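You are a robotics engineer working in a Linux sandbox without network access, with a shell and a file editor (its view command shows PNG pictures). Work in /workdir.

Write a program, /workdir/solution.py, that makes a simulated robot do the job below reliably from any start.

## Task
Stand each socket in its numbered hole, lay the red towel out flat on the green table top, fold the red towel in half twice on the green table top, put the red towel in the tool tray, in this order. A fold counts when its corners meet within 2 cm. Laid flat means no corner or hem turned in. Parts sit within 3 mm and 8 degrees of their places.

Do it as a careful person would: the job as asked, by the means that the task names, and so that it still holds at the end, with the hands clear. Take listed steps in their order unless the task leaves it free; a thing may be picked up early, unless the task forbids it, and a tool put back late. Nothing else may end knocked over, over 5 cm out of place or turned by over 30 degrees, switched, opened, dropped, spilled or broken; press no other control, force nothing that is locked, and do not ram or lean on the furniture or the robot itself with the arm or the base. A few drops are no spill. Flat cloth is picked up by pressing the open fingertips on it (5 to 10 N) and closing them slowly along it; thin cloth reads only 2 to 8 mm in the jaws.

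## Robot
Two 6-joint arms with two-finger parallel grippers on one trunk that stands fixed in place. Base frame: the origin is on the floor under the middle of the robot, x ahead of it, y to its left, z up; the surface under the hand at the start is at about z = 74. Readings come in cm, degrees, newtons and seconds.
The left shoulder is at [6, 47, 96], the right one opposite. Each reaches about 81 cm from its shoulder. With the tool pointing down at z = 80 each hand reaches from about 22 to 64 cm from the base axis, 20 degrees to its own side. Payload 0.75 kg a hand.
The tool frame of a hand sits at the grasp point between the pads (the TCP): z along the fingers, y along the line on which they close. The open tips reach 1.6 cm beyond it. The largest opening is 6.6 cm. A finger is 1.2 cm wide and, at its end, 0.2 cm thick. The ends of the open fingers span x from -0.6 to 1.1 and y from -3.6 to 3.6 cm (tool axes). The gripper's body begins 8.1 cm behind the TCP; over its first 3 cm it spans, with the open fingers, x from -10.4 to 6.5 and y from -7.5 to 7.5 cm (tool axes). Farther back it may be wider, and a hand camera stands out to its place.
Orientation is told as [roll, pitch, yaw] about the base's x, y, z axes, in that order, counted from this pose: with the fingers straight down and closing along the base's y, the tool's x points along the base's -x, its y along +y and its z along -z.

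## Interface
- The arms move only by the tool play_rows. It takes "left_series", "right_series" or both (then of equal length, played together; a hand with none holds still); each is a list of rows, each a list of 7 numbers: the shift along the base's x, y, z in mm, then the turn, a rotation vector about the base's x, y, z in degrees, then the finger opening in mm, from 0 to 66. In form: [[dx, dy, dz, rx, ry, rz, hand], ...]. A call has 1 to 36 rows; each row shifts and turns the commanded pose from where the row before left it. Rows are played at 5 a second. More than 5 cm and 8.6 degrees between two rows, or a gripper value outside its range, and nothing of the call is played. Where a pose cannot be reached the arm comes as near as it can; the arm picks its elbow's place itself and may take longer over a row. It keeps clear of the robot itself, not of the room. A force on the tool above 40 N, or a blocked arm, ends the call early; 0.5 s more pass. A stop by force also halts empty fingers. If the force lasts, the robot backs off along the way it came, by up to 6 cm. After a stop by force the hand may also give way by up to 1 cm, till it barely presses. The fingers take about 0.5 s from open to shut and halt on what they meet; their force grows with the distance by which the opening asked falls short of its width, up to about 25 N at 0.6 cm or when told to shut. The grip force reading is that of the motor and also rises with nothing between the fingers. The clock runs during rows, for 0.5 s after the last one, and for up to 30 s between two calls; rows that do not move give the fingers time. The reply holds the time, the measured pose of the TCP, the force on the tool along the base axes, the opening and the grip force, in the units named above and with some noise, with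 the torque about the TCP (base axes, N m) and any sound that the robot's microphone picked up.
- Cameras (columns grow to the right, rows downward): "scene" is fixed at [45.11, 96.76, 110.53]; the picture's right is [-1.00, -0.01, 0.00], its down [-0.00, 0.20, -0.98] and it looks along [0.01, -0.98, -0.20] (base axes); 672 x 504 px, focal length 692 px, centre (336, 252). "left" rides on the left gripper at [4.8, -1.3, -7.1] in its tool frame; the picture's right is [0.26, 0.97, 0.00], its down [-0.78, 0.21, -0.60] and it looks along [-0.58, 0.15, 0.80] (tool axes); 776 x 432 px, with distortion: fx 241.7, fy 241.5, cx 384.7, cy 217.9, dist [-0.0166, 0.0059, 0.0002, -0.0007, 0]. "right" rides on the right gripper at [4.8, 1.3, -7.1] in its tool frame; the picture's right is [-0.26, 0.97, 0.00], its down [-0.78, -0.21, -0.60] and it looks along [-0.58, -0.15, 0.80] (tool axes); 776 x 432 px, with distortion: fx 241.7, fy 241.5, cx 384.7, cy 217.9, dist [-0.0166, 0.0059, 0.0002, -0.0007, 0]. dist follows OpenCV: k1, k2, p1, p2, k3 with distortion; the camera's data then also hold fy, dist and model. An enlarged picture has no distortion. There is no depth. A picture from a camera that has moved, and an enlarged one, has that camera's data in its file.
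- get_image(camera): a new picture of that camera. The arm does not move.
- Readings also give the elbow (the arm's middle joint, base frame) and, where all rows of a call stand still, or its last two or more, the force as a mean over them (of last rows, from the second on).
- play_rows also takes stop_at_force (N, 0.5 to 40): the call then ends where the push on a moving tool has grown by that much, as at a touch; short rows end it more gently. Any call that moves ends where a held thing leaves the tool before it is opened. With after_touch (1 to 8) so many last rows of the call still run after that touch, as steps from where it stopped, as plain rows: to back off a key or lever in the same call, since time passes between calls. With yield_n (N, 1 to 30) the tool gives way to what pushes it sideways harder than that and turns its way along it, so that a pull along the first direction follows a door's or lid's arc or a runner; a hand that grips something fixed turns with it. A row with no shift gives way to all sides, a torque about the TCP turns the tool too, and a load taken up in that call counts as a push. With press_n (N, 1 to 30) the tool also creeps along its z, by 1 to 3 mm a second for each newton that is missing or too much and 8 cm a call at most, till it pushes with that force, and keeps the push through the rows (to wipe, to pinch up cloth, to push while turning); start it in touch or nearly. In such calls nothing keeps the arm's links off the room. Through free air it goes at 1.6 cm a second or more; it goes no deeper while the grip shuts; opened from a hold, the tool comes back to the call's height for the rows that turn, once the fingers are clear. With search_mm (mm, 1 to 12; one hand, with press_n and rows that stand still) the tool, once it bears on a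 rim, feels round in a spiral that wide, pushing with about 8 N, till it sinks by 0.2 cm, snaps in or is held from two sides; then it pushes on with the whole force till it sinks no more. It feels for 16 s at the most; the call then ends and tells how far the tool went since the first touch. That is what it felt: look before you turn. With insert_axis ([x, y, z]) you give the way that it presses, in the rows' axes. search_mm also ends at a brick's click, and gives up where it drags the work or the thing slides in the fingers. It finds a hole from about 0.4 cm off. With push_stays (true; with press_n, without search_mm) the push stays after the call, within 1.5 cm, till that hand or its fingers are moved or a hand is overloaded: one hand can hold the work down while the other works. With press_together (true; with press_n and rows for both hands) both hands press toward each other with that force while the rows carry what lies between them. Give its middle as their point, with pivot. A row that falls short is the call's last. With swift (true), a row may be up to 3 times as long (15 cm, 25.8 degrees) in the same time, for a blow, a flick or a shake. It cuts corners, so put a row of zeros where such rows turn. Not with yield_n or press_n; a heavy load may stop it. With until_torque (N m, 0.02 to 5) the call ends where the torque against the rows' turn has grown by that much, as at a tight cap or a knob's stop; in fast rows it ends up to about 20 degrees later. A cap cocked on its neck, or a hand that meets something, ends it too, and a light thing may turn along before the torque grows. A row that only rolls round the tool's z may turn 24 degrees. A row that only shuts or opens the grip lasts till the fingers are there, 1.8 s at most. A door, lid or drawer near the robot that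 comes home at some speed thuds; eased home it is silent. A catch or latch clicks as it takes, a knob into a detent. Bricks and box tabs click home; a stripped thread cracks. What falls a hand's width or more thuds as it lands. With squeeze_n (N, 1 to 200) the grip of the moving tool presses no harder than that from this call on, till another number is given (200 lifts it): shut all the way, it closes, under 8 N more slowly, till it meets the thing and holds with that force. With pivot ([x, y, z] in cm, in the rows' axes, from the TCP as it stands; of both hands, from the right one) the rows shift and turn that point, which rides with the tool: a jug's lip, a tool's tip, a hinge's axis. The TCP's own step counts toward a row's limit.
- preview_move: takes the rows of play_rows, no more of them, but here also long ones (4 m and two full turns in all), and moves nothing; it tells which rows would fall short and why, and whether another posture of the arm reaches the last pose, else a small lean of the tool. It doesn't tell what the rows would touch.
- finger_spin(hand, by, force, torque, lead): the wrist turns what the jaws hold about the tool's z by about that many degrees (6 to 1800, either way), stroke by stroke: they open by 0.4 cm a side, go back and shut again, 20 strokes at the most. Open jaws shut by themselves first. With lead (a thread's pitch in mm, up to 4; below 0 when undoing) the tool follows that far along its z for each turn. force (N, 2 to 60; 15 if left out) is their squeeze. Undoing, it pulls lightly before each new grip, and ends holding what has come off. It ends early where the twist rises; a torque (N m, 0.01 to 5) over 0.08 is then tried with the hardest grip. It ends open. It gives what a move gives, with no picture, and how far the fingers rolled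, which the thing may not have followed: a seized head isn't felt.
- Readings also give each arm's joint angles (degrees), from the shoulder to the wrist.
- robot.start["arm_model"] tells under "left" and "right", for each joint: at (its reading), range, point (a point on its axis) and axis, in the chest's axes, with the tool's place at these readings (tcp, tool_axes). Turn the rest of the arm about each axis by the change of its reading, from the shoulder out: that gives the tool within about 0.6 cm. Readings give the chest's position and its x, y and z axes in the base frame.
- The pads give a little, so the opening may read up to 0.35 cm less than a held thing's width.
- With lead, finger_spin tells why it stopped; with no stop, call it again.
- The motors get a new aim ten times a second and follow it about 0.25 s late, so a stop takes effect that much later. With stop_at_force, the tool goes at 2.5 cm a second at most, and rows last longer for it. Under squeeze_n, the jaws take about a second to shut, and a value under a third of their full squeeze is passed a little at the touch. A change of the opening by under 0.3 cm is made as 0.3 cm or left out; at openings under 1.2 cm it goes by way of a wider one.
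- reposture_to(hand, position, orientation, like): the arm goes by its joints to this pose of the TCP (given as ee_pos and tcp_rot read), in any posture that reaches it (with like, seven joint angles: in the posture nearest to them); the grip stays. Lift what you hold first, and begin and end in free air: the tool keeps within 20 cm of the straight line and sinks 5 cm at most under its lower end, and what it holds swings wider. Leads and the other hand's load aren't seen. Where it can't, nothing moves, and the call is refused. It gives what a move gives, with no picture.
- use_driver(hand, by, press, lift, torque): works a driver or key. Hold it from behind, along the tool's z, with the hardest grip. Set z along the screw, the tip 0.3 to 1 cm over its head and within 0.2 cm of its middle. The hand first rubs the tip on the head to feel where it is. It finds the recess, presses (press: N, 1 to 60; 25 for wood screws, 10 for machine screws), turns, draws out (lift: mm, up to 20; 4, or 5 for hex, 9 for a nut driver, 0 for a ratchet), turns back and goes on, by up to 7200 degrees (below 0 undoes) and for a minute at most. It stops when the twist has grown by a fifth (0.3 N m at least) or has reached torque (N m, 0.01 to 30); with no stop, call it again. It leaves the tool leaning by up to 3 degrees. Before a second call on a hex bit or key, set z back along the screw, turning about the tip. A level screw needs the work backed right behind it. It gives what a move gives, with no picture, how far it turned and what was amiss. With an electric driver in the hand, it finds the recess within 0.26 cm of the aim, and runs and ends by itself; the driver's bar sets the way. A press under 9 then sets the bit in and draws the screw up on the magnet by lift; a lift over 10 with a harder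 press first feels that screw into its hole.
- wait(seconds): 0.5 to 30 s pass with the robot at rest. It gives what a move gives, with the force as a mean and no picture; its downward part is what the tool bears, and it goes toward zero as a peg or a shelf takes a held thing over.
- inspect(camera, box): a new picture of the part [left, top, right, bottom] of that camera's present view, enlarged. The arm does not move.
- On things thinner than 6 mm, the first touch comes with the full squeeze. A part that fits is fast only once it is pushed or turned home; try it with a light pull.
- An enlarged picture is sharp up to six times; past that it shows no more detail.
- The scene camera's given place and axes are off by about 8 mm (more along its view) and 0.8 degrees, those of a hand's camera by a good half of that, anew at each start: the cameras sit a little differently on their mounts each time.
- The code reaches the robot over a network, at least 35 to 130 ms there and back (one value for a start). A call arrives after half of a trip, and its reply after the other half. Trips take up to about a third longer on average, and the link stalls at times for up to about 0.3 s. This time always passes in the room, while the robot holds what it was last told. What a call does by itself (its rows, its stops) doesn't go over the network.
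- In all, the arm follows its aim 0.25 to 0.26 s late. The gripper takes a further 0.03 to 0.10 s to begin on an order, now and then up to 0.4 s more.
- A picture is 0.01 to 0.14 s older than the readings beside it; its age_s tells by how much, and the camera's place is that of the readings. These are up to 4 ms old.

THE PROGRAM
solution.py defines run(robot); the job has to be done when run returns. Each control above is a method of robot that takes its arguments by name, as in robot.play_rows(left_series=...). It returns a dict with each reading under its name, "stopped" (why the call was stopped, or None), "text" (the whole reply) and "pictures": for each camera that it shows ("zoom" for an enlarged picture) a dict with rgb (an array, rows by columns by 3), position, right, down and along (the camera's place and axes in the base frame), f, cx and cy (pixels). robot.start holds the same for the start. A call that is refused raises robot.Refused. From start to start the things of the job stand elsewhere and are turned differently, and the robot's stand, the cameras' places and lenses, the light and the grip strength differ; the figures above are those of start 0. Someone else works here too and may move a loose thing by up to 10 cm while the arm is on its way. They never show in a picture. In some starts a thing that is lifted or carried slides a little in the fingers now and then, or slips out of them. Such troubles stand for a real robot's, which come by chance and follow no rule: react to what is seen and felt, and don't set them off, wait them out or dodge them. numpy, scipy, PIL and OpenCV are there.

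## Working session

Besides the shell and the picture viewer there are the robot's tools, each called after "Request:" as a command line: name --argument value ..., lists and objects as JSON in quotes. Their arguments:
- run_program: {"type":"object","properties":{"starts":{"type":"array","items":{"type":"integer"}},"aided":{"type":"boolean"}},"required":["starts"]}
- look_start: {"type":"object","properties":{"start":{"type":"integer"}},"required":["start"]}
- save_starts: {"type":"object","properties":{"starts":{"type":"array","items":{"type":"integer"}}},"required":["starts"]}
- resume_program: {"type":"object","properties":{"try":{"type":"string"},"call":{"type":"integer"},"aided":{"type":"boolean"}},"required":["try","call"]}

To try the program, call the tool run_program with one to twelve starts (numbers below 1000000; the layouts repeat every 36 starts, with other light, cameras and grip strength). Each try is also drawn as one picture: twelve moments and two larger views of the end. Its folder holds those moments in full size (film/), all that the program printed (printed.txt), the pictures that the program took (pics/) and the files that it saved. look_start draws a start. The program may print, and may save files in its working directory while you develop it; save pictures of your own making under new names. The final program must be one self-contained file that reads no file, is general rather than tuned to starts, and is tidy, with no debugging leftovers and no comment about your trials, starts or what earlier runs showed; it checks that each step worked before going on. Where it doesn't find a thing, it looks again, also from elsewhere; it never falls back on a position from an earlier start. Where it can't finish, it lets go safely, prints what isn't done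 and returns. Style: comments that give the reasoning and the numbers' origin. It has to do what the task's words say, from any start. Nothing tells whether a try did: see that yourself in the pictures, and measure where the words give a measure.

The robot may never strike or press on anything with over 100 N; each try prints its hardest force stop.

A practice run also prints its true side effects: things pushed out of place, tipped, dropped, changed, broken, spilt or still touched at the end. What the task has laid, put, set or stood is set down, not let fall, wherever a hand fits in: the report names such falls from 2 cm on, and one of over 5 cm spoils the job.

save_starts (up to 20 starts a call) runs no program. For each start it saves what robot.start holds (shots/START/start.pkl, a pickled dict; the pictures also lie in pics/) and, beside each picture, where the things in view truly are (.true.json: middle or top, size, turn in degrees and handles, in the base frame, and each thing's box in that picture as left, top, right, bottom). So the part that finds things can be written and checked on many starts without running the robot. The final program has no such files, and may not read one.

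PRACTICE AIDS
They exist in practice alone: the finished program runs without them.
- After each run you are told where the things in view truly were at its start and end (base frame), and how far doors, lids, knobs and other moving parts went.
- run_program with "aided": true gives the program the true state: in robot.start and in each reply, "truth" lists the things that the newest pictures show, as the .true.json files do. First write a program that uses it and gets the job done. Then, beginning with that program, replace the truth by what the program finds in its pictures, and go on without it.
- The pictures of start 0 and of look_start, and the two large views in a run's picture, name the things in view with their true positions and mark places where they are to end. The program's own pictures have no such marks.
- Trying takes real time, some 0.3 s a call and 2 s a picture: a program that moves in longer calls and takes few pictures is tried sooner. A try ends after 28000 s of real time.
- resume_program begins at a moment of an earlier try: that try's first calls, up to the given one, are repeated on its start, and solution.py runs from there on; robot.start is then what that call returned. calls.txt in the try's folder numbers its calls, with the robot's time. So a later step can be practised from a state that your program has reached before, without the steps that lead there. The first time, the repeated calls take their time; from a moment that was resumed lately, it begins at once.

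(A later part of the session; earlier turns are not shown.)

```bash
cd /workdir/dev; cat p3_sockets.py; cat e5.py hooks.py build.sh devlib.py mont.py
```

```text
from p2_vision import *  # dev


# ---------------------------------------------------------------------------- the first look round

def looking(arm, place, tilt=0, roll=0):
    """A pose that leans out from the shoulder by tilt and is rolled about the fingers (degrees).
    The camera looks 36 degrees ahead of the fingers, so at a tilt of -25 it sees almost straight down."""
    place = np.array(place, float)
    return place, hand_axes(arm.radial(place), tilt * DEG) @ about_z(roll * DEG)


def survey(rig):
    """Look over the table with both hands and calibrate them; gives the right hand's views.
    The poses differ in reach, tilt and roll, so that the error of every joint shows."""
    tour = [(((38, 14, 95), -20, 0), ((45, -46, 95), -25, 0)),
            (((50, 18, 90), 15, 50), ((38, -44, 93), -15, -30)),
            (((42, 22, 88), -15, -50), ((55, -47, 95), -20, 0)),
            (((55, 22, 87), 20, 0), ((66, -44, 90), 20, 25)),
            (((46, 20, 90), 0, 0), ((52, -24, 90), 15, -55)),
            (((34, 30, 96), -10, 0), ((42, -2, 88), 5, 40))]
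    calibration = Calibration(rig)
    views = []
    for stops in tour:
        rig.move({arm: [looking(arm, *stop)] for arm, stop in zip(rig.arms, stops)}, rest=2)
        views += [rig.look(arm) for arm in rig.arms]
    for view in views:
        calibration.add(view)
    miss = calibration.solve()
    note('calibration', miss, len(calibration.links), *[a.errors for a in rig.arms])  # dev
    keep('errors', [a.errors for a in rig.arms])  # dev
    rig.wall = find_wall(views[1::2])
    note('wall', rig.wall)  # dev
    return views[1::2]


# ---------------------------------------------------------------------------- the sockets

TILTS = np.array([15, 20, 25, 30, 35, 40]) * DEG     # beyond 40 the camera comes down on the sockets
HEADINGS = np.arange(-90, 91, 10) * DEG
# The fingers cross a socket's axis 0.6 below its top and end 0.8 beyond it. That leaves them
# half a cm over the block when the socket is home.
GRIP_HEIGHT = SOCKET_HEIGHT - 0.6
CARRY_HEIGHT = 80.2         # of a carried socket's foot: 1.4 over the sockets that are in the block
EASY_REACH = 66.5           # from the shoulder; with a tilt of 35 degrees this leaves 2 cm in hand
BLOCK_GYRATION = 9.0        # radius at which the table's friction on the block acts


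def gripping(foot, axes):
    return foot + GRIP_HEIGHT * UP - (TIP - 0.8) * axes[:, 2], axes


def dragged(block, pin, step):
    """The block's pose after its point pin has been moved by a small step, the rest trailing."""
    lever = placed(block, pin) - block[:2]
    spin = left_of(lever) @ step / (BLOCK_GYRATION ** 2 + lever @ lever)
    return block + np.r_[step - spin * left_of(lever), spin]


class Sockets:
    """Stands the sockets in the block, with the right hand. Holes that are out of reach or too
    near the wall are brought nearer: a fingertip in an empty hole slides the block, and slides
    it back before the last holes are filled."""

    def __init__(self, rig, views):
        self.rig, self.arm = rig, rig.right
        self.empty = list(range(5))
        self.towel = find_red(views, Plan(BENCH_LOW, BENCH_HIGH, 1.0))
        self.tray, self.standing = None, {}
        self.read_tray(views[:3])
        self.block = find_block(views[2:5], self.empty)
        self.home = None

    # ------------------------------------------------------------ looking

    def read_tray(self, views):
        """Tell the sockets in the tray apart by their widths; the jaws check this later."""
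        tray = find_tray(views)
        self.tray = self.tray if tray is None else tray
        found = [] if self.tray is None else find_sockets(views, self.tray)
        cost = np.array([[(circle[2] + 0.12 - SOCKET_WIDTHS[i]) ** 2 for circle in found] for i in self.empty])
        self.standing = {self.empty[row]: found[column][:2]
                         for row, column in zip(*optimize.linear_sum_assignment(cost))}
        note('tray', self.tray, 'standing', self.standing, 'found', *found)  # dev

    def look_from(self, stops):
        views = []
        for place, tilt, roll in stops:
            place = at_height(np.maximum(place[:2], [30, self.rig.wall + 13]), place[2])
            self.rig.travel(self.arm, looking(self.arm, place, tilt, roll), opening=FULL_OPEN, rest=2)
            views.append(self.rig.look(self.arm))
        return views

    def look_at_tray(self):
        middle = np.array([42, -47]) if self.tray is None else self.tray[:2]
        self.read_tray(self.look_from([(at_height(middle + shift, 93), tilt, roll) for shift, tilt, roll in
                                       (((6, 2), -25, 0), ((-2, 4), -15, -25), ((9, -3), -20, 20))]))

    def look_at_block(self):
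        """Find the block anew: from just short of where it was, then from farther off."""
        middle = np.array([68, -45]) if self.block is None else self.block[:2]
        out = middle - self.arm.shoulder[:2]
        near = self.arm.shoulder[:2] + unit(out) * min(norm(out) - 7, 61)
        views = []
        for stops in ([(at_height(near, 90), 15, 0)],
                      [(at_height(near + [-5, 7], 93), 0, -20), (at_height(near + [-5, -7], 93), 0, 20)],
                      [((52, -22, 93), 0, -30), ((50, -48, 96), -15, 0)]):
            views += self.look_from(stops)
            block = find_block(views, self.empty)
            if block is not None:
                self.block = block
                return
        raise Trouble("the socket block was not found")

    # ------------------------------------------------------------ what the arm can reach

    def headings(self, foot, tilt):
        """The headings at which a socket standing here can be held and lifted, the best first."""
        def ease(heading):
            axes = hand_axes(heading, tilt)
            return self.rig.fits(self.arm, gripping(foot, axes), gripping(at_height(foot, CARRY_HEIGHT), axes))

        eases = {heading: ease(heading) for heading in HEADINGS}
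        return sorted((heading for heading in HEADINGS if eases[heading] > 0),
                      key=lambda heading: 0.05 * abs(heading - self.arm.radial(foot)) - min(eases[heading], 8 * DEG))

    def seat(self, block, index):
        return at_height(placed(block, HOLES[index]), BLOCK_TOP - HOLE_DEPTH)

    def reaches(self, block, index, tilts=TILTS[:-1]):
        return any(self.headings(self.seat(block, index), tilt) for tilt in tilts[::-1])

    def choose_grip(self, foot, seat):
        """Axes for picking up and for setting down. They share their tilt, so the socket arrives
        upright; the least tilt that will do gives the camera the best view of the hole."""
        for tilt in TILTS:
            for there, here in itertools.product(self.headings(seat, tilt)[:3], self.headings(foot, tilt)):
                start, goal = (gripping(at_height(place, CARRY_HEIGHT), hand_axes(heading, tilt))
                               for place, heading in ((foot, here), (seat, there)))
                if min(self.arm.margin(pose) for pose in self.rig.way(start, goal, 0)) > 0:
                    return start[1], goal[1]
        return None

    # ------------------------------------------------------------ sliding the block

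    def shortfall(self, block, holes):
        """By how much the worst of these holes is too far out, or too near the wall, for ease."""
        places = placed(block, HOLES[holes])
        return max(0, norm(places - self.arm.shoulder[:2]).max() - EASY_REACH, self.rig.wall + 7.5 - places[:, 1].min())

    def astray(self, block):
        """How far the block is from its place; 1 is what the task allows (5 cm, 30 degrees)."""
        return np.hypot(norm(block[:2] - self.home[:2]) / 5, wrap(block[2] - self.home[2]) / (30 * DEG))

    def clearance(self, block):
        edge = placed(block, border(BLOCK_SIZE, 2.0))
        gaps = [edge[:, 1].min() - self.rig.wall, beyond(block, BLOCK_SIZE, self.towel).min(initial=9) + 1.5]
        return min(gaps if self.tray is None else gaps + [beyond(self.tray, TRAY_SIZE, edge).min()])

    def hooking(self, place, axes, depth=1.25):
        """The pose with the shut fingertips this deep in a hole, through the middle of its mouth."""
        return at_height(place, BLOCK_TOP) + (depth / -axes[2, 2] - TIP) * axes[:, 2], axes

    def hook_axes(self, *places):
        for tilt, swing in itertools.product(np.r_[TILTS, 45 * DEG], np.array([0, -20, -40]) * DEG):
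            axes = hand_axes(self.arm.radial(places[0]) + swing, tilt)
            if self.rig.fits(self.arm, *[self.hooking(place, axes, depth) for place in places for depth in (1.25, -3)]) > 0:
                return axes
        return None

    def slides(self, block, steps=14):
        """Every straight slide by an empty hole that touches nothing, as (hole, shift, pose after)."""
        least = min(1.0, self.clearance(block) - 0.05)
        for index, step in itertools.product(self.empty, ring(1.0, 24)):
            pose = block
            for count in range(1, steps + 1):
                pose = dragged(pose, HOLES[index], step)
                if self.clearance(pose) < least:
                    break
                yield index, count * step, pose

    def slide_block(self, cost):
        """Make the slide that lowers cost(pose) most, and look where the block has got to."""
        rig, arm, block = self.rig, self.arm, self.block[:3]
        hooks = {i for i in self.empty if self.hook_axes(placed(block, HOLES[i])) is not None}
        slides = [slide for slide in self.slides(block) if slide[0] in hooks and cost(slide[2]) < cost(block)]
        for index, shift, pose in sorted(slides, key=lambda slide: cost(slide[2]) + 0.02 * norm(slide[1])):
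            # The fingers, 1 cm across, first cross the hole before they bear on its side.
            shift = shift + unit(shift) * (HOLE_WIDTHS[index] / 2 - 0.6)
            place = placed(block, HOLES[index])
            axes = self.hook_axes(place, place + shift)
            if axes is not None:
                break
        else:
            return False
        note('slide', index, shift, 'from', block, 'to', pose, 'cost', cost(block), cost(pose))  # dev
        rig.travel(arm, self.hooking(place, axes, -3), opening=0.0, rest=1)
        seen, length = refine_block(rig.look(arm), self.block, self.empty)
        note('slide look', seen, length)  # dev
        if length > 15:
            place = placed(seen, HOLES[index])
            rig.go(arm, self.hooking(place, axes, -0.8), speed=6)
            rig.go(arm, self.hooking(place, axes), speed=3)
            note('hooked', arm.tip(), self.hooking(place, axes)[0] - arm.pose()[0])  # dev
            if arm.tip()[2] < BLOCK_TOP - 0.6:
                for share in np.linspace(0, 1, 2 + int(norm(shift) / 5))[1:]:
                    rig.go(arm, self.hooking(place + share * shift, axes), speed=5)
                    note('slid', arm.tip(), self.hooking(place + share * shift, axes)[0] - arm.pose()[0], arm.force)  # dev
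                place = place + shift - unit(shift) * 0.4
                self.block = np.r_[pose, self.block[3:]]
            rig.go(arm, self.hooking(place, axes), self.hooking(place, axes, -3), speed=6)
        self.look_at_block()
        note('slid to', self.block)  # dev
        return True

    # ------------------------------------------------------------ one socket

    def pick(self, index, axes):
        """Grip a socket and lift it. Gives its foot and axis in the tool's axes, or None."""
        rig, arm, width = self.rig, self.arm, SOCKET_WIDTHS[index]
        foot = at_height(self.standing.pop(index), TRAY_FLOOR)
        rig.travel(arm, gripping(foot + 4.5 * UP, axes), opening=width + 2.6, rest=1)
        tops = [top for top in socket_tops(rig.look(arm), foot[2] + SOCKET_HEIGHT) if norm(top[:2] - foot[:2]) < 1.5]
        note('pick', index, foot, 'seen', *tops)  # dev
        if not tops:
            return None
        foot = at_height(tops[0], foot[2])
        rig.go(arm, gripping(foot + 1.5 * UP, axes), speed=8)
        rig.go(arm, gripping(foot, axes), speed=4)
        miss = arm.pose()[0] - gripping(foot, axes)[0]
        note('at socket', miss)  # dev
        if norm(miss) > 0.35:
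            rig.settle({arm: gripping(foot, axes)}, within=0.25, tries=2)
        foot, _, share = refine_socket(rig.look(arm), foot, UP, width, np.array([0.25, 0.25, 0.08, 1e-3]))
        rig.jaws({arm: [0.0, 0.0]})
        # The pads give, so the jaws read a mm less than the socket's width.
        held = int(np.abs(SOCKET_WIDTHS - 0.1 - arm.opening).argmin())
        note('gripped', arm.opening, held, foot, share)  # dev
        if held != index or arm.opening < 1.7:
            rig.jaws({arm: [width + 2.6] * 2})
            if arm.opening > 1.7 and held in self.standing:
                self.standing[index], self.standing[held] = self.standing[held], foot[:2]
            return None
        place, turned = arm.pose()
        # Shutting has drawn the socket to the middle between the jaws.
        guess = place + turned @ (turned.T @ (foot - place) * [1, 0, 1])
        foot, axis, share = refine_socket(rig.look(arm), guess, UP, width, np.array([0.12, 0.12, 0.04, 0.008]))
        note('in hand', turned.T @ (foot - place), share)  # dev
        rig.go(arm, (place + (CARRY_HEIGHT - foot[2]) * UP, turned), speed=10)
        return turned.T @ (foot - place), turned.T @ axis

    def holding(self, index):
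        return self.arm.opening > SOCKET_WIDTHS[index] - 0.45

    def check_grip(self, view, index, grip):
        """The socket's place in the hand; it is taken anew if the picture shows that it has slid."""
        place, axes = self.arm.pose()
        foot, axis = place + axes @ grip[0], axes @ grip[1]
        same, slid = (refine_socket(view, foot, axis, SOCKET_WIDTHS[index], np.array(spread))
                      for spread in ([0.04, 0.04, 0.04, 0.006], [0.3, 0.3, 0.4, 0.1]))
        note('check grip', same[0] - foot, same[2], slid[0] - foot, slid[1], slid[2])  # dev
        foot, axis, _ = slid if slid[2] > same[2] + 0.15 else same
        return axes.T @ (foot - place), axes.T @ axis

    def insert(self, index, axes, grip):
        """Bring the held socket over its hole and lower it in; True once it is at the bottom.
        Socket and hole are measured in the same picture, so the arm's own errors drop out."""
        rig, arm = self.rig, self.arm

        def upright():
            lean = np.cross(axes @ grip[1], UP)
            return turn(lean) @ axes

        def over(height):
            return block_points(self.block, HOLES[index]) + height * UP - upright() @ grip[0], upright()

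        def foot_from_hole():
            place, turned = arm.pose()
            return place + turned @ grip[0] - block_points(self.block, HOLES[index])

        def lower(height, speed):
            target = block_points(self.block, HOLES[index]) + height * UP
            rig.go(arm, arm.steered(grip[0], target, upright()), speed=speed)
            note('lower', height, foot_from_hole(), arm.force)  # dev

        rig.travel(arm, over(2.4), height=over(CARRY_HEIGHT - BLOCK_TOP)[0][2], rest=1)
        for attempt in range(5):
            if not self.holding(index):
                return False
            view = rig.look(arm)
            block, length = refine_block(view, self.block, self.empty)
            note('over hole', block, length)  # dev
            if length < 9:
                return False
            self.block, grip = block, self.check_grip(view, index, grip)
            note('foot', foot_from_hole())  # dev
            if attempt or norm(foot_from_hole()[:2]) > 0.4:
                rig.go(arm, over(2.0), speed=5)
                note('again', foot_from_hole())  # dev
            for height in (1.0, 0.45, 0.15):
                if foot_from_hole()[2] > height + 0.1 or norm(foot_from_hole()[:2]) > 0.06:
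                    lower(min(height, foot_from_hole()[2] - 0.1), 3)
            # The soft arm presses with 4 N for each cm that it is held back, so a miss is gentle.
            lower(-0.9, 2.5)
            if foot_from_hole()[2] > -0.35 and attempt >= 2:
                rig.jaws({arm: [0.0] * 3}, press_n=6, search_mm=3, insert_axis=[0, 0, -1])
                note('searched', foot_from_hole())  # dev
            if foot_from_hole()[2] < -0.35:
                place, turned = arm.pose()
                rig.go(arm, arm.steered(grip[0], place + turned @ grip[0]
                                        - (foot_from_hole()[2] + HOLE_DEPTH + 0.4) * UP, turned), speed=3, rest=1)
                note('bottom', foot_from_hole(), arm.force)  # dev
                if foot_from_hole()[2] < 0.35 - HOLE_DEPTH:
                    return True
                rig.go(arm, (arm.pose()[0] + 2.5 * UP, turned), speed=4)
        return False

    def place(self, index):
        rig, arm = self.rig, self.arm
        grips = self.choose_grip(at_height(self.standing[index], TRAY_FLOOR), self.seat(self.block, index))
        note('PLACE', index, grips and [(np.arccos(-a[2, 2]) / DEG).round() for a in grips], grips and [(bearing(a[:, 2]) / DEG).round() for a in grips], 'R', norm(self.seat(self.block, index)[:2] - arm.shoulder[:2]))  # dev
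        if grips is None:
            raise Trouble("no grip takes the %d socket to its hole" % SOCKET_NAMES[index])
        grip = self.pick(index, grips[0])
        if grip is None:
            return
        if not self.insert(index, grips[1], grip):
            raise Trouble("insert failed")
        rig.jaws({arm: [SOCKET_WIDTHS[index] + 1.4] * 2})
        seat = block_points(self.block, HOLES[index]) - HOLE_DEPTH * UP
        foot, axis, share = refine_socket(rig.look(arm), seat, UP, SOCKET_WIDTHS[index], np.array([0.15, 0.15, 0.15, 0.02]))
        note('seated', foot - seat, axis, share)  # dev
        self.empty.remove(index)

    def run(self):
        if self.block is None:
            self.look_at_block()
        self.home = self.block[:3]
        slides = 0
        for _ in range(25):
            if not self.empty:
                return
            # Farthest first, so that no socket stands between the camera and the next hole.
            order = sorted(self.empty, key=lambda i: -norm(self.seat(self.block, i)[:2] - self.arm.shoulder[:2]))
            awkward = [i for i in order if not self.reaches(self.home, i)]
            if len(awkward) == len(order):
                awkward = awkward[:-1]
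            wanted = awkward or order
            index = wanted[0]
            if not awkward and self.astray(self.block) > 0.6 and slides < 8 and self.slide_block(
                    lambda pose: self.astray(pose) + 0.2 * self.shortfall(pose, order)):
                slides += 1
            elif not self.reaches(self.block, index) and slides < 8 and self.slide_block(
                    lambda pose: self.shortfall(pose, wanted) + 0.2 * self.astray(pose)):
                slides += 1
            elif index not in self.standing:
                self.look_at_tray()
            else:
                self.place(index)
from p3_sockets import *  # dev
from hooks import *  # dev

def job(robot):
    rig = Rig(robot)
    views = survey(rig)
    s = Sockets(rig, views)
    s.run()
    rig.travel(rig.right, looking(rig.right, (50, -35, 92)))
    note('END astray', s.astray(s.block))

run = harness(job)
from p1_core import *  # dev

import pickle, time, os, sys, traceback
np.set_printoptions(precision=2, suppress=True, linewidth=220)
LOG = []; T0 = time.time(); CLOCK = [0.0, 0]; TRUTH = {}
def note(*a):
    a = ['%.2f' % x if isinstance(x, (float, np.floating)) else x for x in a]
    with open('notes.txt', 'a') as f: print('[c%d t%.0f w%.0f]' % (CLOCK[1], CLOCK[0], time.time() - T0), *a, file=f)
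class Recorder:
    def __init__(s, robot):
        s.robot = robot; s.start = robot.start; s.Refused = robot.Refused; s.last = robot.start
        LOG.append(('start', {}, robot.start))
        for t in robot.start.get('truth', []): TRUTH[t['name']] = t
    def __getattr__(s, name):
        def call(**k):
            r = getattr(s.robot, name)(**k); CLOCK[1] += 1
            if 't' in r: CLOCK[0] = r['t']
            if 'left_ee_pos' in r: s.last = r
            for t in r.get('truth', []): TRUTH[t['name']] = t
            q = dict(r)
            if r.get('pictures'): q['pictures'] = {c: {d: e for d, e in p.items() if d != 'rgb'} for c, p in r['pictures'].items()}
            LOG.append((name, k, q))
            if r.get('stopped'): note('STOPPED', r['stopped'])
            for key in r:
                if 'out of reach' in key or 'sound' in key: note('KEY', key, r[key])
            return r
        return call
STATE = {}
def keep(tag, thing):
    STATE[(CLOCK[1], tag)] = pickle.dumps(thing)
def dump():
    pickle.dump(LOG, open('log.pkl', 'wb')); pickle.dump(STATE, open('state.pkl', 'wb'))
def harness(job):
    def run(robot):
        try: job(Recorder(robot))
        except Exception: note(traceback.format_exc()); print(traceback.format_exc()[-600:])
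        dump(); print('calls', CLOCK[1], 't', CLOCK[0], 'wall %.0f' % (time.time() - T0))
    return run
#!/bin/bash
# usage: build.sh parts...   (concatenates into ../solution.py, dropping lines marked "# dev")
cd /workdir/dev
keep=0; for f in "$@"; do [ "$f" = hooks.py ] && keep=1; done
python3 - $keep "$@" <<'P'
import sys,re
keep=sys.argv[1]=='1'; out=[]
for f in sys.argv[2:]:
    for l in open(f):
        if re.search(r'# dev\s*$',l) and (not keep or l.startswith('from ')): continue
        out.append(l)
s=''.join(out); s=re.sub(r'\n{4,}','\n\n\n',s)
open('/workdir/solution.py','w').write(s); compile(s,'solution.py','exec'); print(len(s.splitlines()),'lines')
P
import pickle, numpy as np, cv2, json, glob, os
def loadpic(f):
    d=json.load(open(f[:-4]+'.json')); d={k:(np.array(v,float) if isinstance(v,list) else v) for k,v in d.items()}
    d['rgb']=cv2.imread(f)[:,:,::-1].copy(); return d
def start(s): return pickle.load(open(f'/workdir/shots/{s}/start.pkl','rb'))
class Fake:
    def __init__(s,st): s.start=st
def true(s):
    th={}
    for c in ('scene','right','left'):
        for t in json.load(open(f'/workdir/shots/{s%36}/pics/000_{c}.true.json'))['things']: th[t['name']]=t
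    return th
class Run:
    """Views of a recorded run, keyed by my call number."""
    def __init__(s,name,core=None):
        import p1_core as C
        d='/workdir/runs/'+name; s.d=d
        s.log=pickle.load(open(d+'/log.pkl','rb')); s.state={k:v for k,v in pickle.load(open(d+'/state.pkl','rb')).items()}
        st=s.log[0][2]
        if 'arm_model' not in st or len(st.get('pictures',{}))<3: st=pickle.loads([v for k,v in s.state.items() if k[1]=='start'][0])
        s.rig=C.Rig(Fake(st)); s.V={}; s.truth={}; s.pose={}; T={t['name']:t for t in st.get('truth',[])}
        fs=sorted((f for f in glob.glob(d+'/pics/*.png') if '/000_' not in f),key=lambda f:int(os.path.basename(f).split('_')[0]))
        n=sum(1 for x in s.log[1:] if x[0] in('get_image','inspect')); fs=fs[len(fs)-n:]; s.files={}
        for c,(n,a,r) in enumerate(s.log):
            if c==0: continue
            T=dict(T); T.update({t['name']:t for t in r.get('truth',[])}); s.truth[c]=T
            if n in('get_image','inspect'):
                f=fs[len(s.files)]; s.files[c]=f
                if a['camera']!='scene': s.V[c]=C.View(loadpic(f),getattr(s.rig,a['camera']))
            elif 'left_ee_pos' in r:
                for arm in s.rig.arms: arm.take(r)
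        s.errors()
    def get(s,tag,upto=1e9):
        k=[k for k in s.state if k[1]==tag and k[0]<=upto]
        return pickle.loads(s.state[max(k)]) if k else None
    def errors(s,upto=1e9):
        e=s.get('errors',upto)
        if e is not None:
            for a,x in zip(s.rig.arms,e): a.errors=x
import cv2,numpy as np,sys,os
def mont(files,out,cols=3,w=640,labels=None):
    ims=[]
    for j,f in enumerate(files):
        i=cv2.imread(f) if isinstance(f,str) else f
        i=cv2.resize(i,(w,int(round(w*i.shape[0]/i.shape[1]))),interpolation=cv2.INTER_AREA if i.shape[1]>w else cv2.INTER_CUBIC)
        l=labels[j] if labels else (os.path.basename(f)[:-4] if isinstance(f,str) else str(j))
        cv2.putText(i,l,(5,18),0,0.6,(0,255,255),2); ims.append(i)
    rows=[]
    for r in range(0,len(ims),cols):
        row=ims[r:r+cols]; h=max(i.shape[0] for i in row)
        row=[np.pad(i,((0,h-i.shape[0]),(0,0),(0,0))) for i in row]
        row+= [np.zeros_like(row[0])]*(cols-len(row)); rows.append(np.hstack(row))
    cv2.imwrite(out,np.vstack(rows),[cv2.IMWRITE_JPEG_QUALITY,90] if out.endswith('jpg') else [])
if __name__=='__main__':
    mont(sys.argv[4:],sys.argv[1],int(sys.argv[2]),int(sys.argv[3]))
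```

```bash
cd /workdir/dev; ./build.sh p1_core.py p2_vision.py p3_sockets.py hooks.py e5.py
```

```text
1204 lines
```

Request:
run_program --starts '[0,4,6,13,17,23]' --aided true

```text
start 0: the program ran to its end; ended at 254 s after 195 calls; force stops 1, the hardest at 40 N; side effects: tt is still touched; picture: runs/008_start0/film.png
truly, at the start (base frame, cm): socket block middle [77.5, -44.6, 75.3], turned 77.0 degrees; thirteen millimetre socket middle [54.6, -42.2, 76.3], turned -2.0 degrees; seventeen millimetre socket middle [38.7, -52.1, 76.3], turned -2.0 degrees; nineteen millimetre socket middle [46.9, -46.9, 76.3], turned -2.0 degrees; twenty-two millimetre socket middle [54.2, -52.6, 76.3], turned -2.0 degrees; twenty-seven millimetre socket middle [39.6, -41.6, 76.3], turned -2.0 degrees; red towel middle [54.6, -22.7, 75.8], its own corners [[49.1, -19.0, 74.1], [43.8, -29.2, 75.4], [61.3, -28.1, 74.1], [65.0, -9.6, 74.1]], 32% lying open; green table top top [65.0, 7.7, 74.0], turned 90.0 degrees; tray top [47.4, -46.9, 74.4], turned -2.0 degrees; tool tray middle [47.4, -46.9, 75.1], turned -2.0 degrees
truly, at the end (base frame, cm): socket block middle [72.3, -44.8, 75.3], turned 70.0 degrees; thirteen millimetre socket middle [54.3, -42.2, 76.3], turned -3.0 degrees; seventeen millimetre socket middle [68.6, -49.7, 80.9], turned -44.0 degrees; nineteen millimetre socket middle [73.7, -48.6, 78.0], turned -69.0 degrees; twenty-two millimetre socket middle [63.8, -49.3, 75.9], turned 64.0 degrees; twenty-seven millimetre socket middle [74.7, -36.2, 76.9], turned 23.0 degrees; red towel middle [54.6, -22.7, 75.8], its own corners [[49.1, -19.0, 74.1], [43.8, -29.2, 75.4], [61.3, -28.1, 74.1], [65.0, -9.6, 74.1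]], 32% lying open; green table top top [65.0, 7.7, 74.0], turned 90.0 degrees; tray top [47.1, -46.9, 74.4], turned -3.0 degrees; tool tray middle [47.1, -46.9, 75.1], turned -3.0 degrees; folded blue t-shirt middle [50.9, 60.3, 76.9], turned -89.0 degrees; folded blue t-shirt middle [52.6, 60.8, 74.9], turned -91.0 degrees
Traceback (most recent call last):
  File "solution.py", line 1191, in run
    try: job(Recorder(robot))
         ~~~^^^^^^^^^^^^^^^^^
  File "solution.py", line 1200, in job
    s.run()
    ~~~~~^^
  File "solution.py", line 1157, in run
    self.place(index)
    ~~~~~~~~~~^^^^^^^
  File "solution.py", line 1126, in place
    raise Trouble("insert failed")
<run_path>.Trouble: insert failed

calls 195 t 253.5 wall 511

start 4: the program ran to its end; ended at 72 s after 45 calls; force stops 0; side effects: none; picture: runs/008_start4/film.png
truly, at the start (base frame, cm): socket block middle [73.0, -40.4, 75.3], turned -86.0 degrees; thirteen millimetre socket middle [44.8, -53.2, 76.3], turned -89.0 degrees; seventeen millimetre socket middle [34.0, -37.9, 76.3], turned -89.0 degrees; nineteen millimetre socket middle [39.6, -45.8, 76.3], turned -89.0 degrees; twenty-two millimetre socket middle [34.3, -53.4, 76.3], turned -89.0 degrees; twenty-seven millimetre socket middle [44.5, -38.2, 76.3], turned -89.0 degrees; red towel middle [50.0, -18.5, 75.8], its own corners [[46.1, -19.2, 74.1], [46.7, -30.9, 77.6], [51.9, -28.3, 74.7], [57.9, -5.7, 74.1]], 28% lying open; green table top top [60.0, 7.7, 74.0], turned 90.0 degrees; tray top [39.6, -46.3, 74.4], turned -89.0 degrees; tool tray middle [39.6, -46.3, 75.1], turned -89.0 degrees
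truly, at the end (base frame, cm): socket block middle [72.9, -40.4, 75.3], turned -85.0 degrees; thirteen millimetre socket middle [72.8, -30.7, 76.9], turned -31.0 degrees; seventeen millimetre socket middle [33.6, -37.4, 76.3], turned -81.0 degrees; nineteen millimetre socket middle [39.6, -45.8, 76.3], turned -89.0 degrees; twenty-two millimetre socket middle [34.3, -53.4, 76.3], turned -89.0 degrees; twenty-seven millimetre socket middle [44.5, -38.2, 76.3], turned -89.0 degrees; red towel middle [50.0, -18.5, 75.8], its own corners [[46.1, -19.2, 74.1], [46.7, -30.9, 77.6], [51.9, -28.3, 74.7], [57.9, -5.7, 74.1]], 28% lying open; green table top top [60.0, 7.7, 74.0], turned 90.0 degrees; tray top [39.6, -46.3, 74.4], turned -89.0 degrees; tool tray middle [39.6, -46.3, 75.1], turned -89.0 degrees; folded blue t-shirt middle [45.9, 60.3, 76.9], turned -89.0 degrees; folded blue t-shirt middle [47.6, 60.8, 74.9], turned -91.0 degrees
Traceback (most recent call last):
  File "solution.py", line 1191, in run
    try: job(Recorder(robot))
         ~~~^^^^^^^^^^^^^^^^^
  File "solution.py", line 1200, in job
    s.run()
    ~~~~~^^
  File "solution.py", line 1157, in run
    self.place(index)
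    ~~~~~~~~~~^^^^^^^
  File "solution.py", line 1126, in place
    raise Trouble("insert failed")
<run_path>.Trouble: insert failed

calls 45 t 72.0 wall 143

start 6: the program ran to its end; ended at 250 s after 177 calls; force stops 0; side effects: none; picture: runs/008_start6/film.png
truly, at the start (base frame, cm): socket block middle [74.9, -44.3, 75.3], turned -121.0 degrees; thirteen millimetre socket middle [43.3, -55.2, 76.3], turned -89.0 degrees; seventeen millimetre socket middle [32.6, -39.9, 76.3], turned -89.0 degrees; nineteen millimetre socket middle [38.2, -47.8, 76.3], turned -89.0 degrees; twenty-two millimetre socket middle [32.8, -55.4, 76.3], turned -89.0 degrees; twenty-seven millimetre socket middle [43.1, -40.2, 76.3], turned -89.0 degrees; red towel middle [42.1, -18.2, 75.8], its own corners [[38.1, -17.3, 74.1], [37.5, -29.8, 77.6], [47.8, -28.0, 74.1], [47.9, -4.2, 74.1]], 28% lying open; green table top top [60.0, 7.7, 74.0], turned 90.0 degrees; tray top [38.2, -48.3, 74.4], turned -89.0 degrees; tool tray middle [38.2, -48.3, 75.1], turned -89.0 degrees
truly, at the end (base frame, cm): socket block middle [68.0, -43.8, 75.3], turned -115.0 degrees; thirteen millimetre socket middle [72.8, -35.2, 76.9], turned -23.0 degrees; seventeen millimetre socket middle [69.1, -43.0, 76.9], turned -58.0 degrees; nineteen millimetre socket middle [69.4, -42.9, 80.7], turned -44.0 degrees; twenty-two millimetre socket middle [67.2, -47.4, 76.9], turned -39.0 degrees; twenty-seven millimetre socket middle [65.0, -52.1, 76.9], turned -69.0 degrees; red towel middle [42.1, -18.2, 75.8], its own corners [[38.1, -17.3, 74.1], [37.5, -29.8, 77.6], [47.8, -28.0, 74.1], [47.9, -4.2, 74.1]], 28% lying open; green table top top [60.0, 7.7, 74.0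], turned 90.0 degrees; tray top [38.2, -48.3, 74.4], turned -89.0 degrees; tool tray middle [38.2, -48.3, 75.1], turned -89.0 degrees; folded blue t-shirt middle [45.9, 60.3, 76.9], turned -89.0 degrees; folded blue t-shirt middle [47.6, 60.8, 74.9], turned -91.0 degrees
calls 177 t 250.3 wall 491

start 13: the program ran to its end; ended at 253 s after 153 calls; force stops 3, the hardest at 40 N; side effects: tt is still touched; tt is still touched; picture: runs/008_start13/film.png
truly, at the start (base frame, cm): socket block middle [76.6, -41.0, 75.3], turned 9.0 degrees; thirteen millimetre socket middle [44.3, -53.6, 76.3], turned -88.0 degrees; seventeen millimetre socket middle [33.2, -38.5, 76.3], turned -88.0 degrees; nineteen millimetre socket middle [39.0, -46.3, 76.3], turned -88.0 degrees; twenty-two millimetre socket middle [33.8, -54.0, 76.3], turned -88.0 degrees; twenty-seven millimetre socket middle [43.8, -38.6, 76.3], turned -88.0 degrees; red towel middle [46.5, -21.3, 75.4], its own corners [[40.6, -19.1, 74.1], [40.0, -32.2, 77.6], [51.5, -35.0, 74.1], [58.9, -11.7, 74.1]], 38% lying open; green table top top [60.0, 7.7, 74.0], turned 90.0 degrees; tray top [39.0, -46.8, 74.4], turned -88.0 degrees; tool tray middle [39.0, -46.8, 75.1], turned -88.0 degrees
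truly, at the end (base frame, cm): socket block middle [64.6, -43.5, 75.3], turned 12.0 degrees; thirteen millimetre socket middle [44.3, -53.6, 76.3], turned -88.0 degrees; seventeen millimetre socket middle [59.4, -43.9, 81.4], turned -167.0 degrees; nineteen millimetre socket middle [63.4, -43.1, 76.9], turned -148.0 degrees; twenty-two millimetre socket middle [59.7, -44.6, 78.0], turned 34.0 degrees; twenty-seven millimetre socket middle [73.1, -41.0, 76.9], turned -138.0 degrees; red towel middle [46.5, -21.3, 75.4], its own corners [[40.6, -19.1, 74.1], [40.0, -32.2, 77.6], [51.5, -35.0, 74.1], [58.9, -11.7, 74.1]], 38% lying open; green table top top [60.0, 7.7, 74.0], turned 90.0 degrees; tray top [39.0, -46.8, 74.4], turned -88.0 degrees; tool tray middle [39.0, -46.8, 75.1], turned -88.0 degrees; folded blue t-shirt middle [45.9, 60.3, 76.9], turned -89.0 degrees; folded blue t-shirt middle [47.6, 60.8, 74.9], turned -91.0 degrees
Traceback (most recent call last):
  File "solution.py", line 1191, in run
    try: job(Recorder(robot))
         ~~~^^^^^^^^^^^^^^^^^
  File "solution.py", line 1200, in job
    s.run()
    ~~~~~^^
  File "solution.py", line 1157, in run
    self.place(index)
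    ~~~~~~~~~~^^^^^^^
  File "solution.py", line 1126, in place
    raise Trouble("insert failed")
<run_path>.Trouble: insert failed

calls 153 t 253.1 wall 540

start 17: the program ran to its end; ended at 76 s after 51 calls; force stops 0; side effects: tt is still touched; picture: runs/008_start17/film.png
truly, at the start (base frame, cm): socket block middle [77.7, -43.9, 75.3], turned 27.0 degrees; thirteen millimetre socket middle [45.5, -55.3, 76.3], turned -90.0 degrees; seventeen millimetre socket middle [35.0, -39.8, 76.3], turned -90.0 degrees; nineteen millimetre socket middle [40.5, -47.8, 76.3], turned -90.0 degrees; twenty-two millimetre socket middle [35.0, -55.3, 76.3], turned -90.0 degrees; twenty-seven millimetre socket middle [45.5, -40.3, 76.3], turned -90.0 degrees; red towel middle [50.3, -14.3, 75.7], its own corners [[45.7, -14.0, 74.1], [46.1, -26.3, 77.6], [56.5, -22.7, 74.1], [57.2, -2.6, 74.1]], 29% lying open; green table top top [60.0, 7.7, 74.0], turned 90.0 degrees; tray top [40.5, -48.3, 74.4], turned -90.0 degrees; tool tray middle [40.5, -48.3, 75.1], turned -90.0 degrees
truly, at the end (base frame, cm): socket block middle [64.1, -50.9, 75.3], turned 29.0 degrees; thirteen millimetre socket middle [45.5, -55.3, 76.3], turned -90.0 degrees; seventeen millimetre socket middle [35.0, -39.8, 76.3], turned -90.0 degrees; nineteen millimetre socket middle [40.5, -47.8, 76.3], turned -90.0 degrees; twenty-two millimetre socket middle [35.0, -55.3, 76.3], turned -90.0 degrees; twenty-seven millimetre socket middle [71.3, -46.1, 78.3], turned -134.0 degrees; red towel middle [50.3, -14.3, 75.7], its own corners [[45.7, -14.0, 74.1], [46.1, -26.3, 77.6], [56.5, -22.7, 74.1], [57.2, -2.6, 74.1]], 29% lying open; green table top top [60.0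, 7.7, 74.0], turned 90.0 degrees; tray top [40.5, -48.3, 74.4], turned -90.0 degrees; tool tray middle [40.5, -48.3, 75.1], turned -90.0 degrees; folded blue t-shirt middle [45.9, 60.3, 76.9], turned -89.0 degrees; folded blue t-shirt middle [47.6, 60.8, 74.9], turned -91.0 degrees
Traceback (most recent call last):
  File "solution.py", line 1191, in run
    try: job(Recorder(robot))
         ~~~^^^^^^^^^^^^^^^^^
  File "solution.py", line 1200, in job
    s.run()
    ~~~~~^^
  File "solution.py", line 1157, in run
    self.place(index)
    ~~~~~~~~~~^^^^^^^
  File "solution.py", line 1126, in place
    raise Trouble("insert failed")
<run_path>.Trouble: insert failed

calls 51 t 75.9 wall 153

start 23: the program ran to its end; ended at 181 s after 137 calls; force stops 0; side effects: none; picture: runs/008_start23/film.png
truly, at the start (base frame, cm): socket block middle [58.4, -51.8, 75.3], turned -81.0 degrees; thirteen millimetre socket middle [44.1, -54.0, 76.3], turned -89.0 degrees; seventeen millimetre socket middle [33.3, -38.7, 76.3], turned -89.0 degrees; nineteen millimetre socket middle [39.0, -46.6, 76.3], turned -89.0 degrees; twenty-two millimetre socket middle [33.6, -54.2, 76.3], turned -89.0 degrees; twenty-seven millimetre socket middle [43.8, -39.0, 76.3], turned -89.0 degrees; red towel middle [49.6, -16.8, 75.6], its own corners [[45.5, -17.1, 74.1], [45.3, -28.1, 77.6], [55.1, -27.3, 74.1], [55.7, -2.7, 74.1]], 31% lying open; green table top top [60.0, 7.7, 74.0], turned 90.0 degrees; tray top [39.0, -47.1, 74.4], turned -89.0 degrees; tool tray middle [39.0, -47.1, 75.1], turned -89.0 degrees
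truly, at the end (base frame, cm): socket block middle [56.8, -52.5, 75.3], turned -81.0 degrees; thirteen millimetre socket middle [56.1, -42.8, 76.9], turned -41.0 degrees; seventeen millimetre socket middle [56.7, -47.0, 76.9], turned -168.0 degrees; nineteen millimetre socket middle [57.4, -51.4, 76.9], turned -41.0 degrees; twenty-two millimetre socket middle [58.1, -56.0, 76.9], turned -29.0 degrees; twenty-seven millimetre socket middle [54.1, -35.0, 75.9], turned -171.0 degrees; red towel middle [49.6, -16.8, 75.6], its own corners [[45.5, -17.1, 74.1], [45.3, -28.1, 77.6], [55.1, -27.3, 74.1], [55.7, -2.7, 74.1]], 31% lying open; green table top top [60.0, 7.7, 74.0], turned 90.0 degrees; tray top [38.9, -47.1, 74.4], turned -89.0 degrees; tool tray middle [38.9, -47.1, 75.1], turned -89.0 degrees; folded blue t-shirt middle [45.9, 60.3, 76.9], turned -89.0 degrees; folded blue t-shirt middle [47.6, 60.8, 74.9], turned -91.0 degrees
calls 137 t 180.7 wall 365
```

```bash
cd /workdir/runs; cut -c1-230 008_start4/notes.txt | head -70; cut -c1-230 008_start17/notes.txt | head -60
```

```text
[c18 t24 w57] calibration 0.53 40 [-0.    0.   -0.01  0.06  0.05 -0.03  0.4   0.02 -0.06  0.    0.01 -0.  ] [-0.01 -0.   -0.    0.08 -0.02 -0.03  0.28  0.17 -0.59  0.01 -0.   -0.  ]
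[c18 t24 w57] wall -64.00
[c18 t24 w58] find_tray [ 40.1  -45.7    1.57] 1.25
[c18 t24 w59] tray [ 40.1  -45.7    1.57] standing {0: array([ 45.23, -52.5 ]), 1: array([ 34.28, -37.27]), 2: array([ 40.01, -45.12]), 3: array([ 34.7 , -52.77]), 4: array([ 44.76, -37.52])} found [ 45.23 -52.5    2.03] [ 34.28 -
[c18 t24 w60] find_block [ 73.44 -39.32   4.8   76.56   0.     0.  ] 74.56
[c18 t24 w60] PLACE 0 [np.float64(30.0), np.float64(30.0)] [np.float64(-50.0), np.float64(10.0)] R 69.52
[c20 t36 w73] pick 0 [ 45.23 -52.5   74.4 ] seen [ 45.5  -52.57   2.06]
[c22 t39 w75] at socket [ 0.12 -0.03  0.02]
[c24 t41 w81] gripped 2.04 0 [ 45.66 -52.72  74.44] 0.76
[c25 t41 w83] in hand [1.52 0.1  3.57] 0.80
[c28 t46 w96] over hole [ 73.58 -39.29   4.8   76.65   0.    -0.  ] 71.32
[c28 t46 w97] check grip [ 0.04 -0.12  0.01] 0.72 [ 0.07 -0.12 -0.04] [ 0.03 -0.    1.  ] 0.72
[c28 t46 w97] foot [-0.52 -0.46  0.83]
[c29 t48 w101] again [ 0.34 -0.03  2.32]
[c30 t50 w104] lower 1.00 [-0.09  0.11  0.61] [1.8 0.1 0.5]
[c31 t51 w106] lower 0.45 [0.03 0.08 0.39] [0.4 0.3 0.5]
[c32 t52 w108] lower 0.15 [ 0.08 -0.03  0.23] [2.9 2.  1.8]
[c33 t53 w111] lower -0.90 [-0.16 -0.11 -1.12] [-8.3 -2.2  1.3]
[c34 t55 w114] bottom [-0.07 -0.17 -1.63] [-7.4 -1.7  4.1]
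[c36 t56 w119] seated [-0.03 -0.13  0.01] [-0.02 -0.    1.  ] 0.55
[c36 t56 w119] PLACE 1 [np.float64(30.0), np.float64(30.0)] [np.float64(60.0), np.float64(10.0)] R 69.08
[c38 t61 w126] pick 1 [ 34.28 -37.27  74.4 ] seen [ 34.58 -37.09   2.32]
[c40 t64 w129] at socket [-0.1  -0.09 -0.04]
[c42 t66 w133] gripped 2.35 1 [ 34.79 -37.05  74.38] 0.75
[c43 t66 w135] in hand [ 1.3  -0.13  3.67] 0.65
[c44 t68 w139] STOPPED stopped in row 4 (right hand): the held thing left the tool; the commanded pose is now the measured one
[c45 t72 w143] Traceback (most recent call last):
  File "solution.py", line 1191, in run
    try: job(Recorder(robot))
         ~~~^^^^^^^^^^^^^^^^^
  File "solution.py", line 1200, in job
    s.run()
    ~~~~~^^
  File "solution.py", line 1157, in run
    self.place(index)
    ~~~~~~~~~~^^^^^^^
  File "solution.py", line 1126, in place
    raise Trouble("insert failed")
<run_path>.Trouble: insert failed

[c18 t24 w52] calibration 0.44 38 [-0.03  0.   -0.    0.12  0.    0.02 -0.32  0.41 -0.02 -0.   -0.    0.  ] [ 0.01  0.   -0.01  0.   -0.03  0.06  0.36  0.1   0.02  0.   -0.01  0.  ]
[c18 t24 w53] wall -63.75
[c18 t24 w55] find_tray [ 41.3  -47.8    1.57] 1.19
[c18 t24 w56] tray [ 41.3  -47.8    1.57] standing {0: array([ 46.26, -54.71]), 1: array([ 35.64, -39.41]), 2: array([ 41.19, -47.32]), 3: array([ 35.78, -54.82]), 4: array([ 46.12, -39.82])} found [ 46.26 -54.71   2.08] [ 35.64 -
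[c18 t24 w59] find_block [ 78.57 -43.13   0.48  76.57  -0.    -0.  ] 75.74
[c18 t24 w60] slide 1 [-12.71  -7.34] from [ 78.57 -43.13   0.48] to [ 66.25 -49.67   0.56] cost 14.07 1.47
[c20 t35 w73] slide look [ 78.55 -43.1    0.47  76.63  -0.    -0.  ] 23.86
[c22 t38 w76] hooked [ 73.97 -45.01  75.65] [-0.13 -0.01 -0.29]
[c23 t40 w79] slid [ 69.66 -47.26  75.64] [-0.07 -0.21 -0.29] [10.6  0.4 -2.1]
[c24 t42 w83] slid [ 65.55 -49.76  75.74] [-0.19 -0.15 -0.38] [ 9.2  1.5 -1. ]
[c25 t44 w86] slid [ 61.24 -52.43  75.82] [-0.11  0.07 -0.46] [6.6 1.  0.5]
[c28 t48 w93] find_block [ 65.13 -50.16   0.51  76.59  -0.    -0.  ] 75.37
[c28 t48 w93] slid to [ 65.13 -50.16   0.51  76.59  -0.    -0.  ]
[c28 t48 w93] PLACE 4 [np.float64(20.0), np.float64(20.0)] [np.float64(50.0), np.float64(0.0)] R 66.55
[c30 t52 w99] pick 4 [ 46.12 -39.82  74.4 ] seen [ 46.11 -39.78   3.67]
[c32 t55 w102] at socket [-0.08  0.03 -0.05]
[c34 t56 w106] gripped 3.58 4 [ 46.2  -39.73  74.42] 0.53
[c35 t56 w108] in hand [0.96 0.17 3.72] 0.57
[c38 t61 w119] over hole [ 64.86 -50.14   0.51  76.37  -0.    -0.  ] 26.93
[c38 t61 w120] check grip [-0.11  0.02  0.  ] 0.78 [ 0.07 -0.05 -0.47] [0.07 0.01 1.  ] 0.65
[c38 t61 w120] foot [ 0.29 -0.25  1.84]
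[c39 t63 w123] lower 1.00 [-0.57 -0.07  0.46] [ 2.3  0.3 -0.2]
[c40 t64 w125] lower 0.36 [0.07 0.1  0.42] [1.5 0.2 0. ]
[c41 t65 w127] lower 0.15 [ 0.12 -0.01  0.17] [3.  0.1 0.7]
[c42 t66 w130] lower -0.90 [-0.09 -0.03 -0.97] [-9.6  0.7 -0.7]
[c43 t68 w133] bottom [ 0.07 -0.03 -1.15] [-7.  -0.7  5.5]
[c45 t69 w138] over hole [ 64.31 -50.15   0.5   75.94  -0.     0.  ] 15.43
[c45 t69 w138] check grip [ 0.09 -0.08  0.06] 0.62 [ 0.04 -0.09  0.06] [0.07 0.   1.  ] 0.72
[c45 t69 w138] foot [ 0.74 -0.02  1.68]
[c46 t71 w141] again [ 0.59 -0.06  2.96]
[c47 t73 w145] lower 1.00 [-0.52 -0.15  0.76] [-12.1   0.2  13.5]
[c48 t74 w147] lower 0.45 [ 0.32 -0.14  0.64] [ 1.8 -1.8 10.9]
[c49 t74 w149] lower 0.15 [ 0.32 -0.14  0.61] [-3.1 -0.3 11.4]
[c50 t76 w152] lower -0.90 [ 0.58 -0.17  0.34] [ 7.7 -1.7 12.5]
[c51 t76 w153] over hole [ 64.12 -50.03   0.47  75.9   -0.     0.  ] 2.87
[c51 t76 w153] Traceback (most recent call last):
  File "solution.py", line 1191, in run
    try: job(Recorder(robot))
         ~~~^^^^^^^^^^^^^^^^^
  File "solution.py", line 1200, in job
    s.run()
    ~~~~~^^
  File "solution.py", line 1157, in run
    self.place(index)
    ~~~~~~~~~~^^^^^^^
  File "solution.py", line 1126, in place
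    raise Trouble("insert failed")
<run_path>.Trouble: insert failed
```

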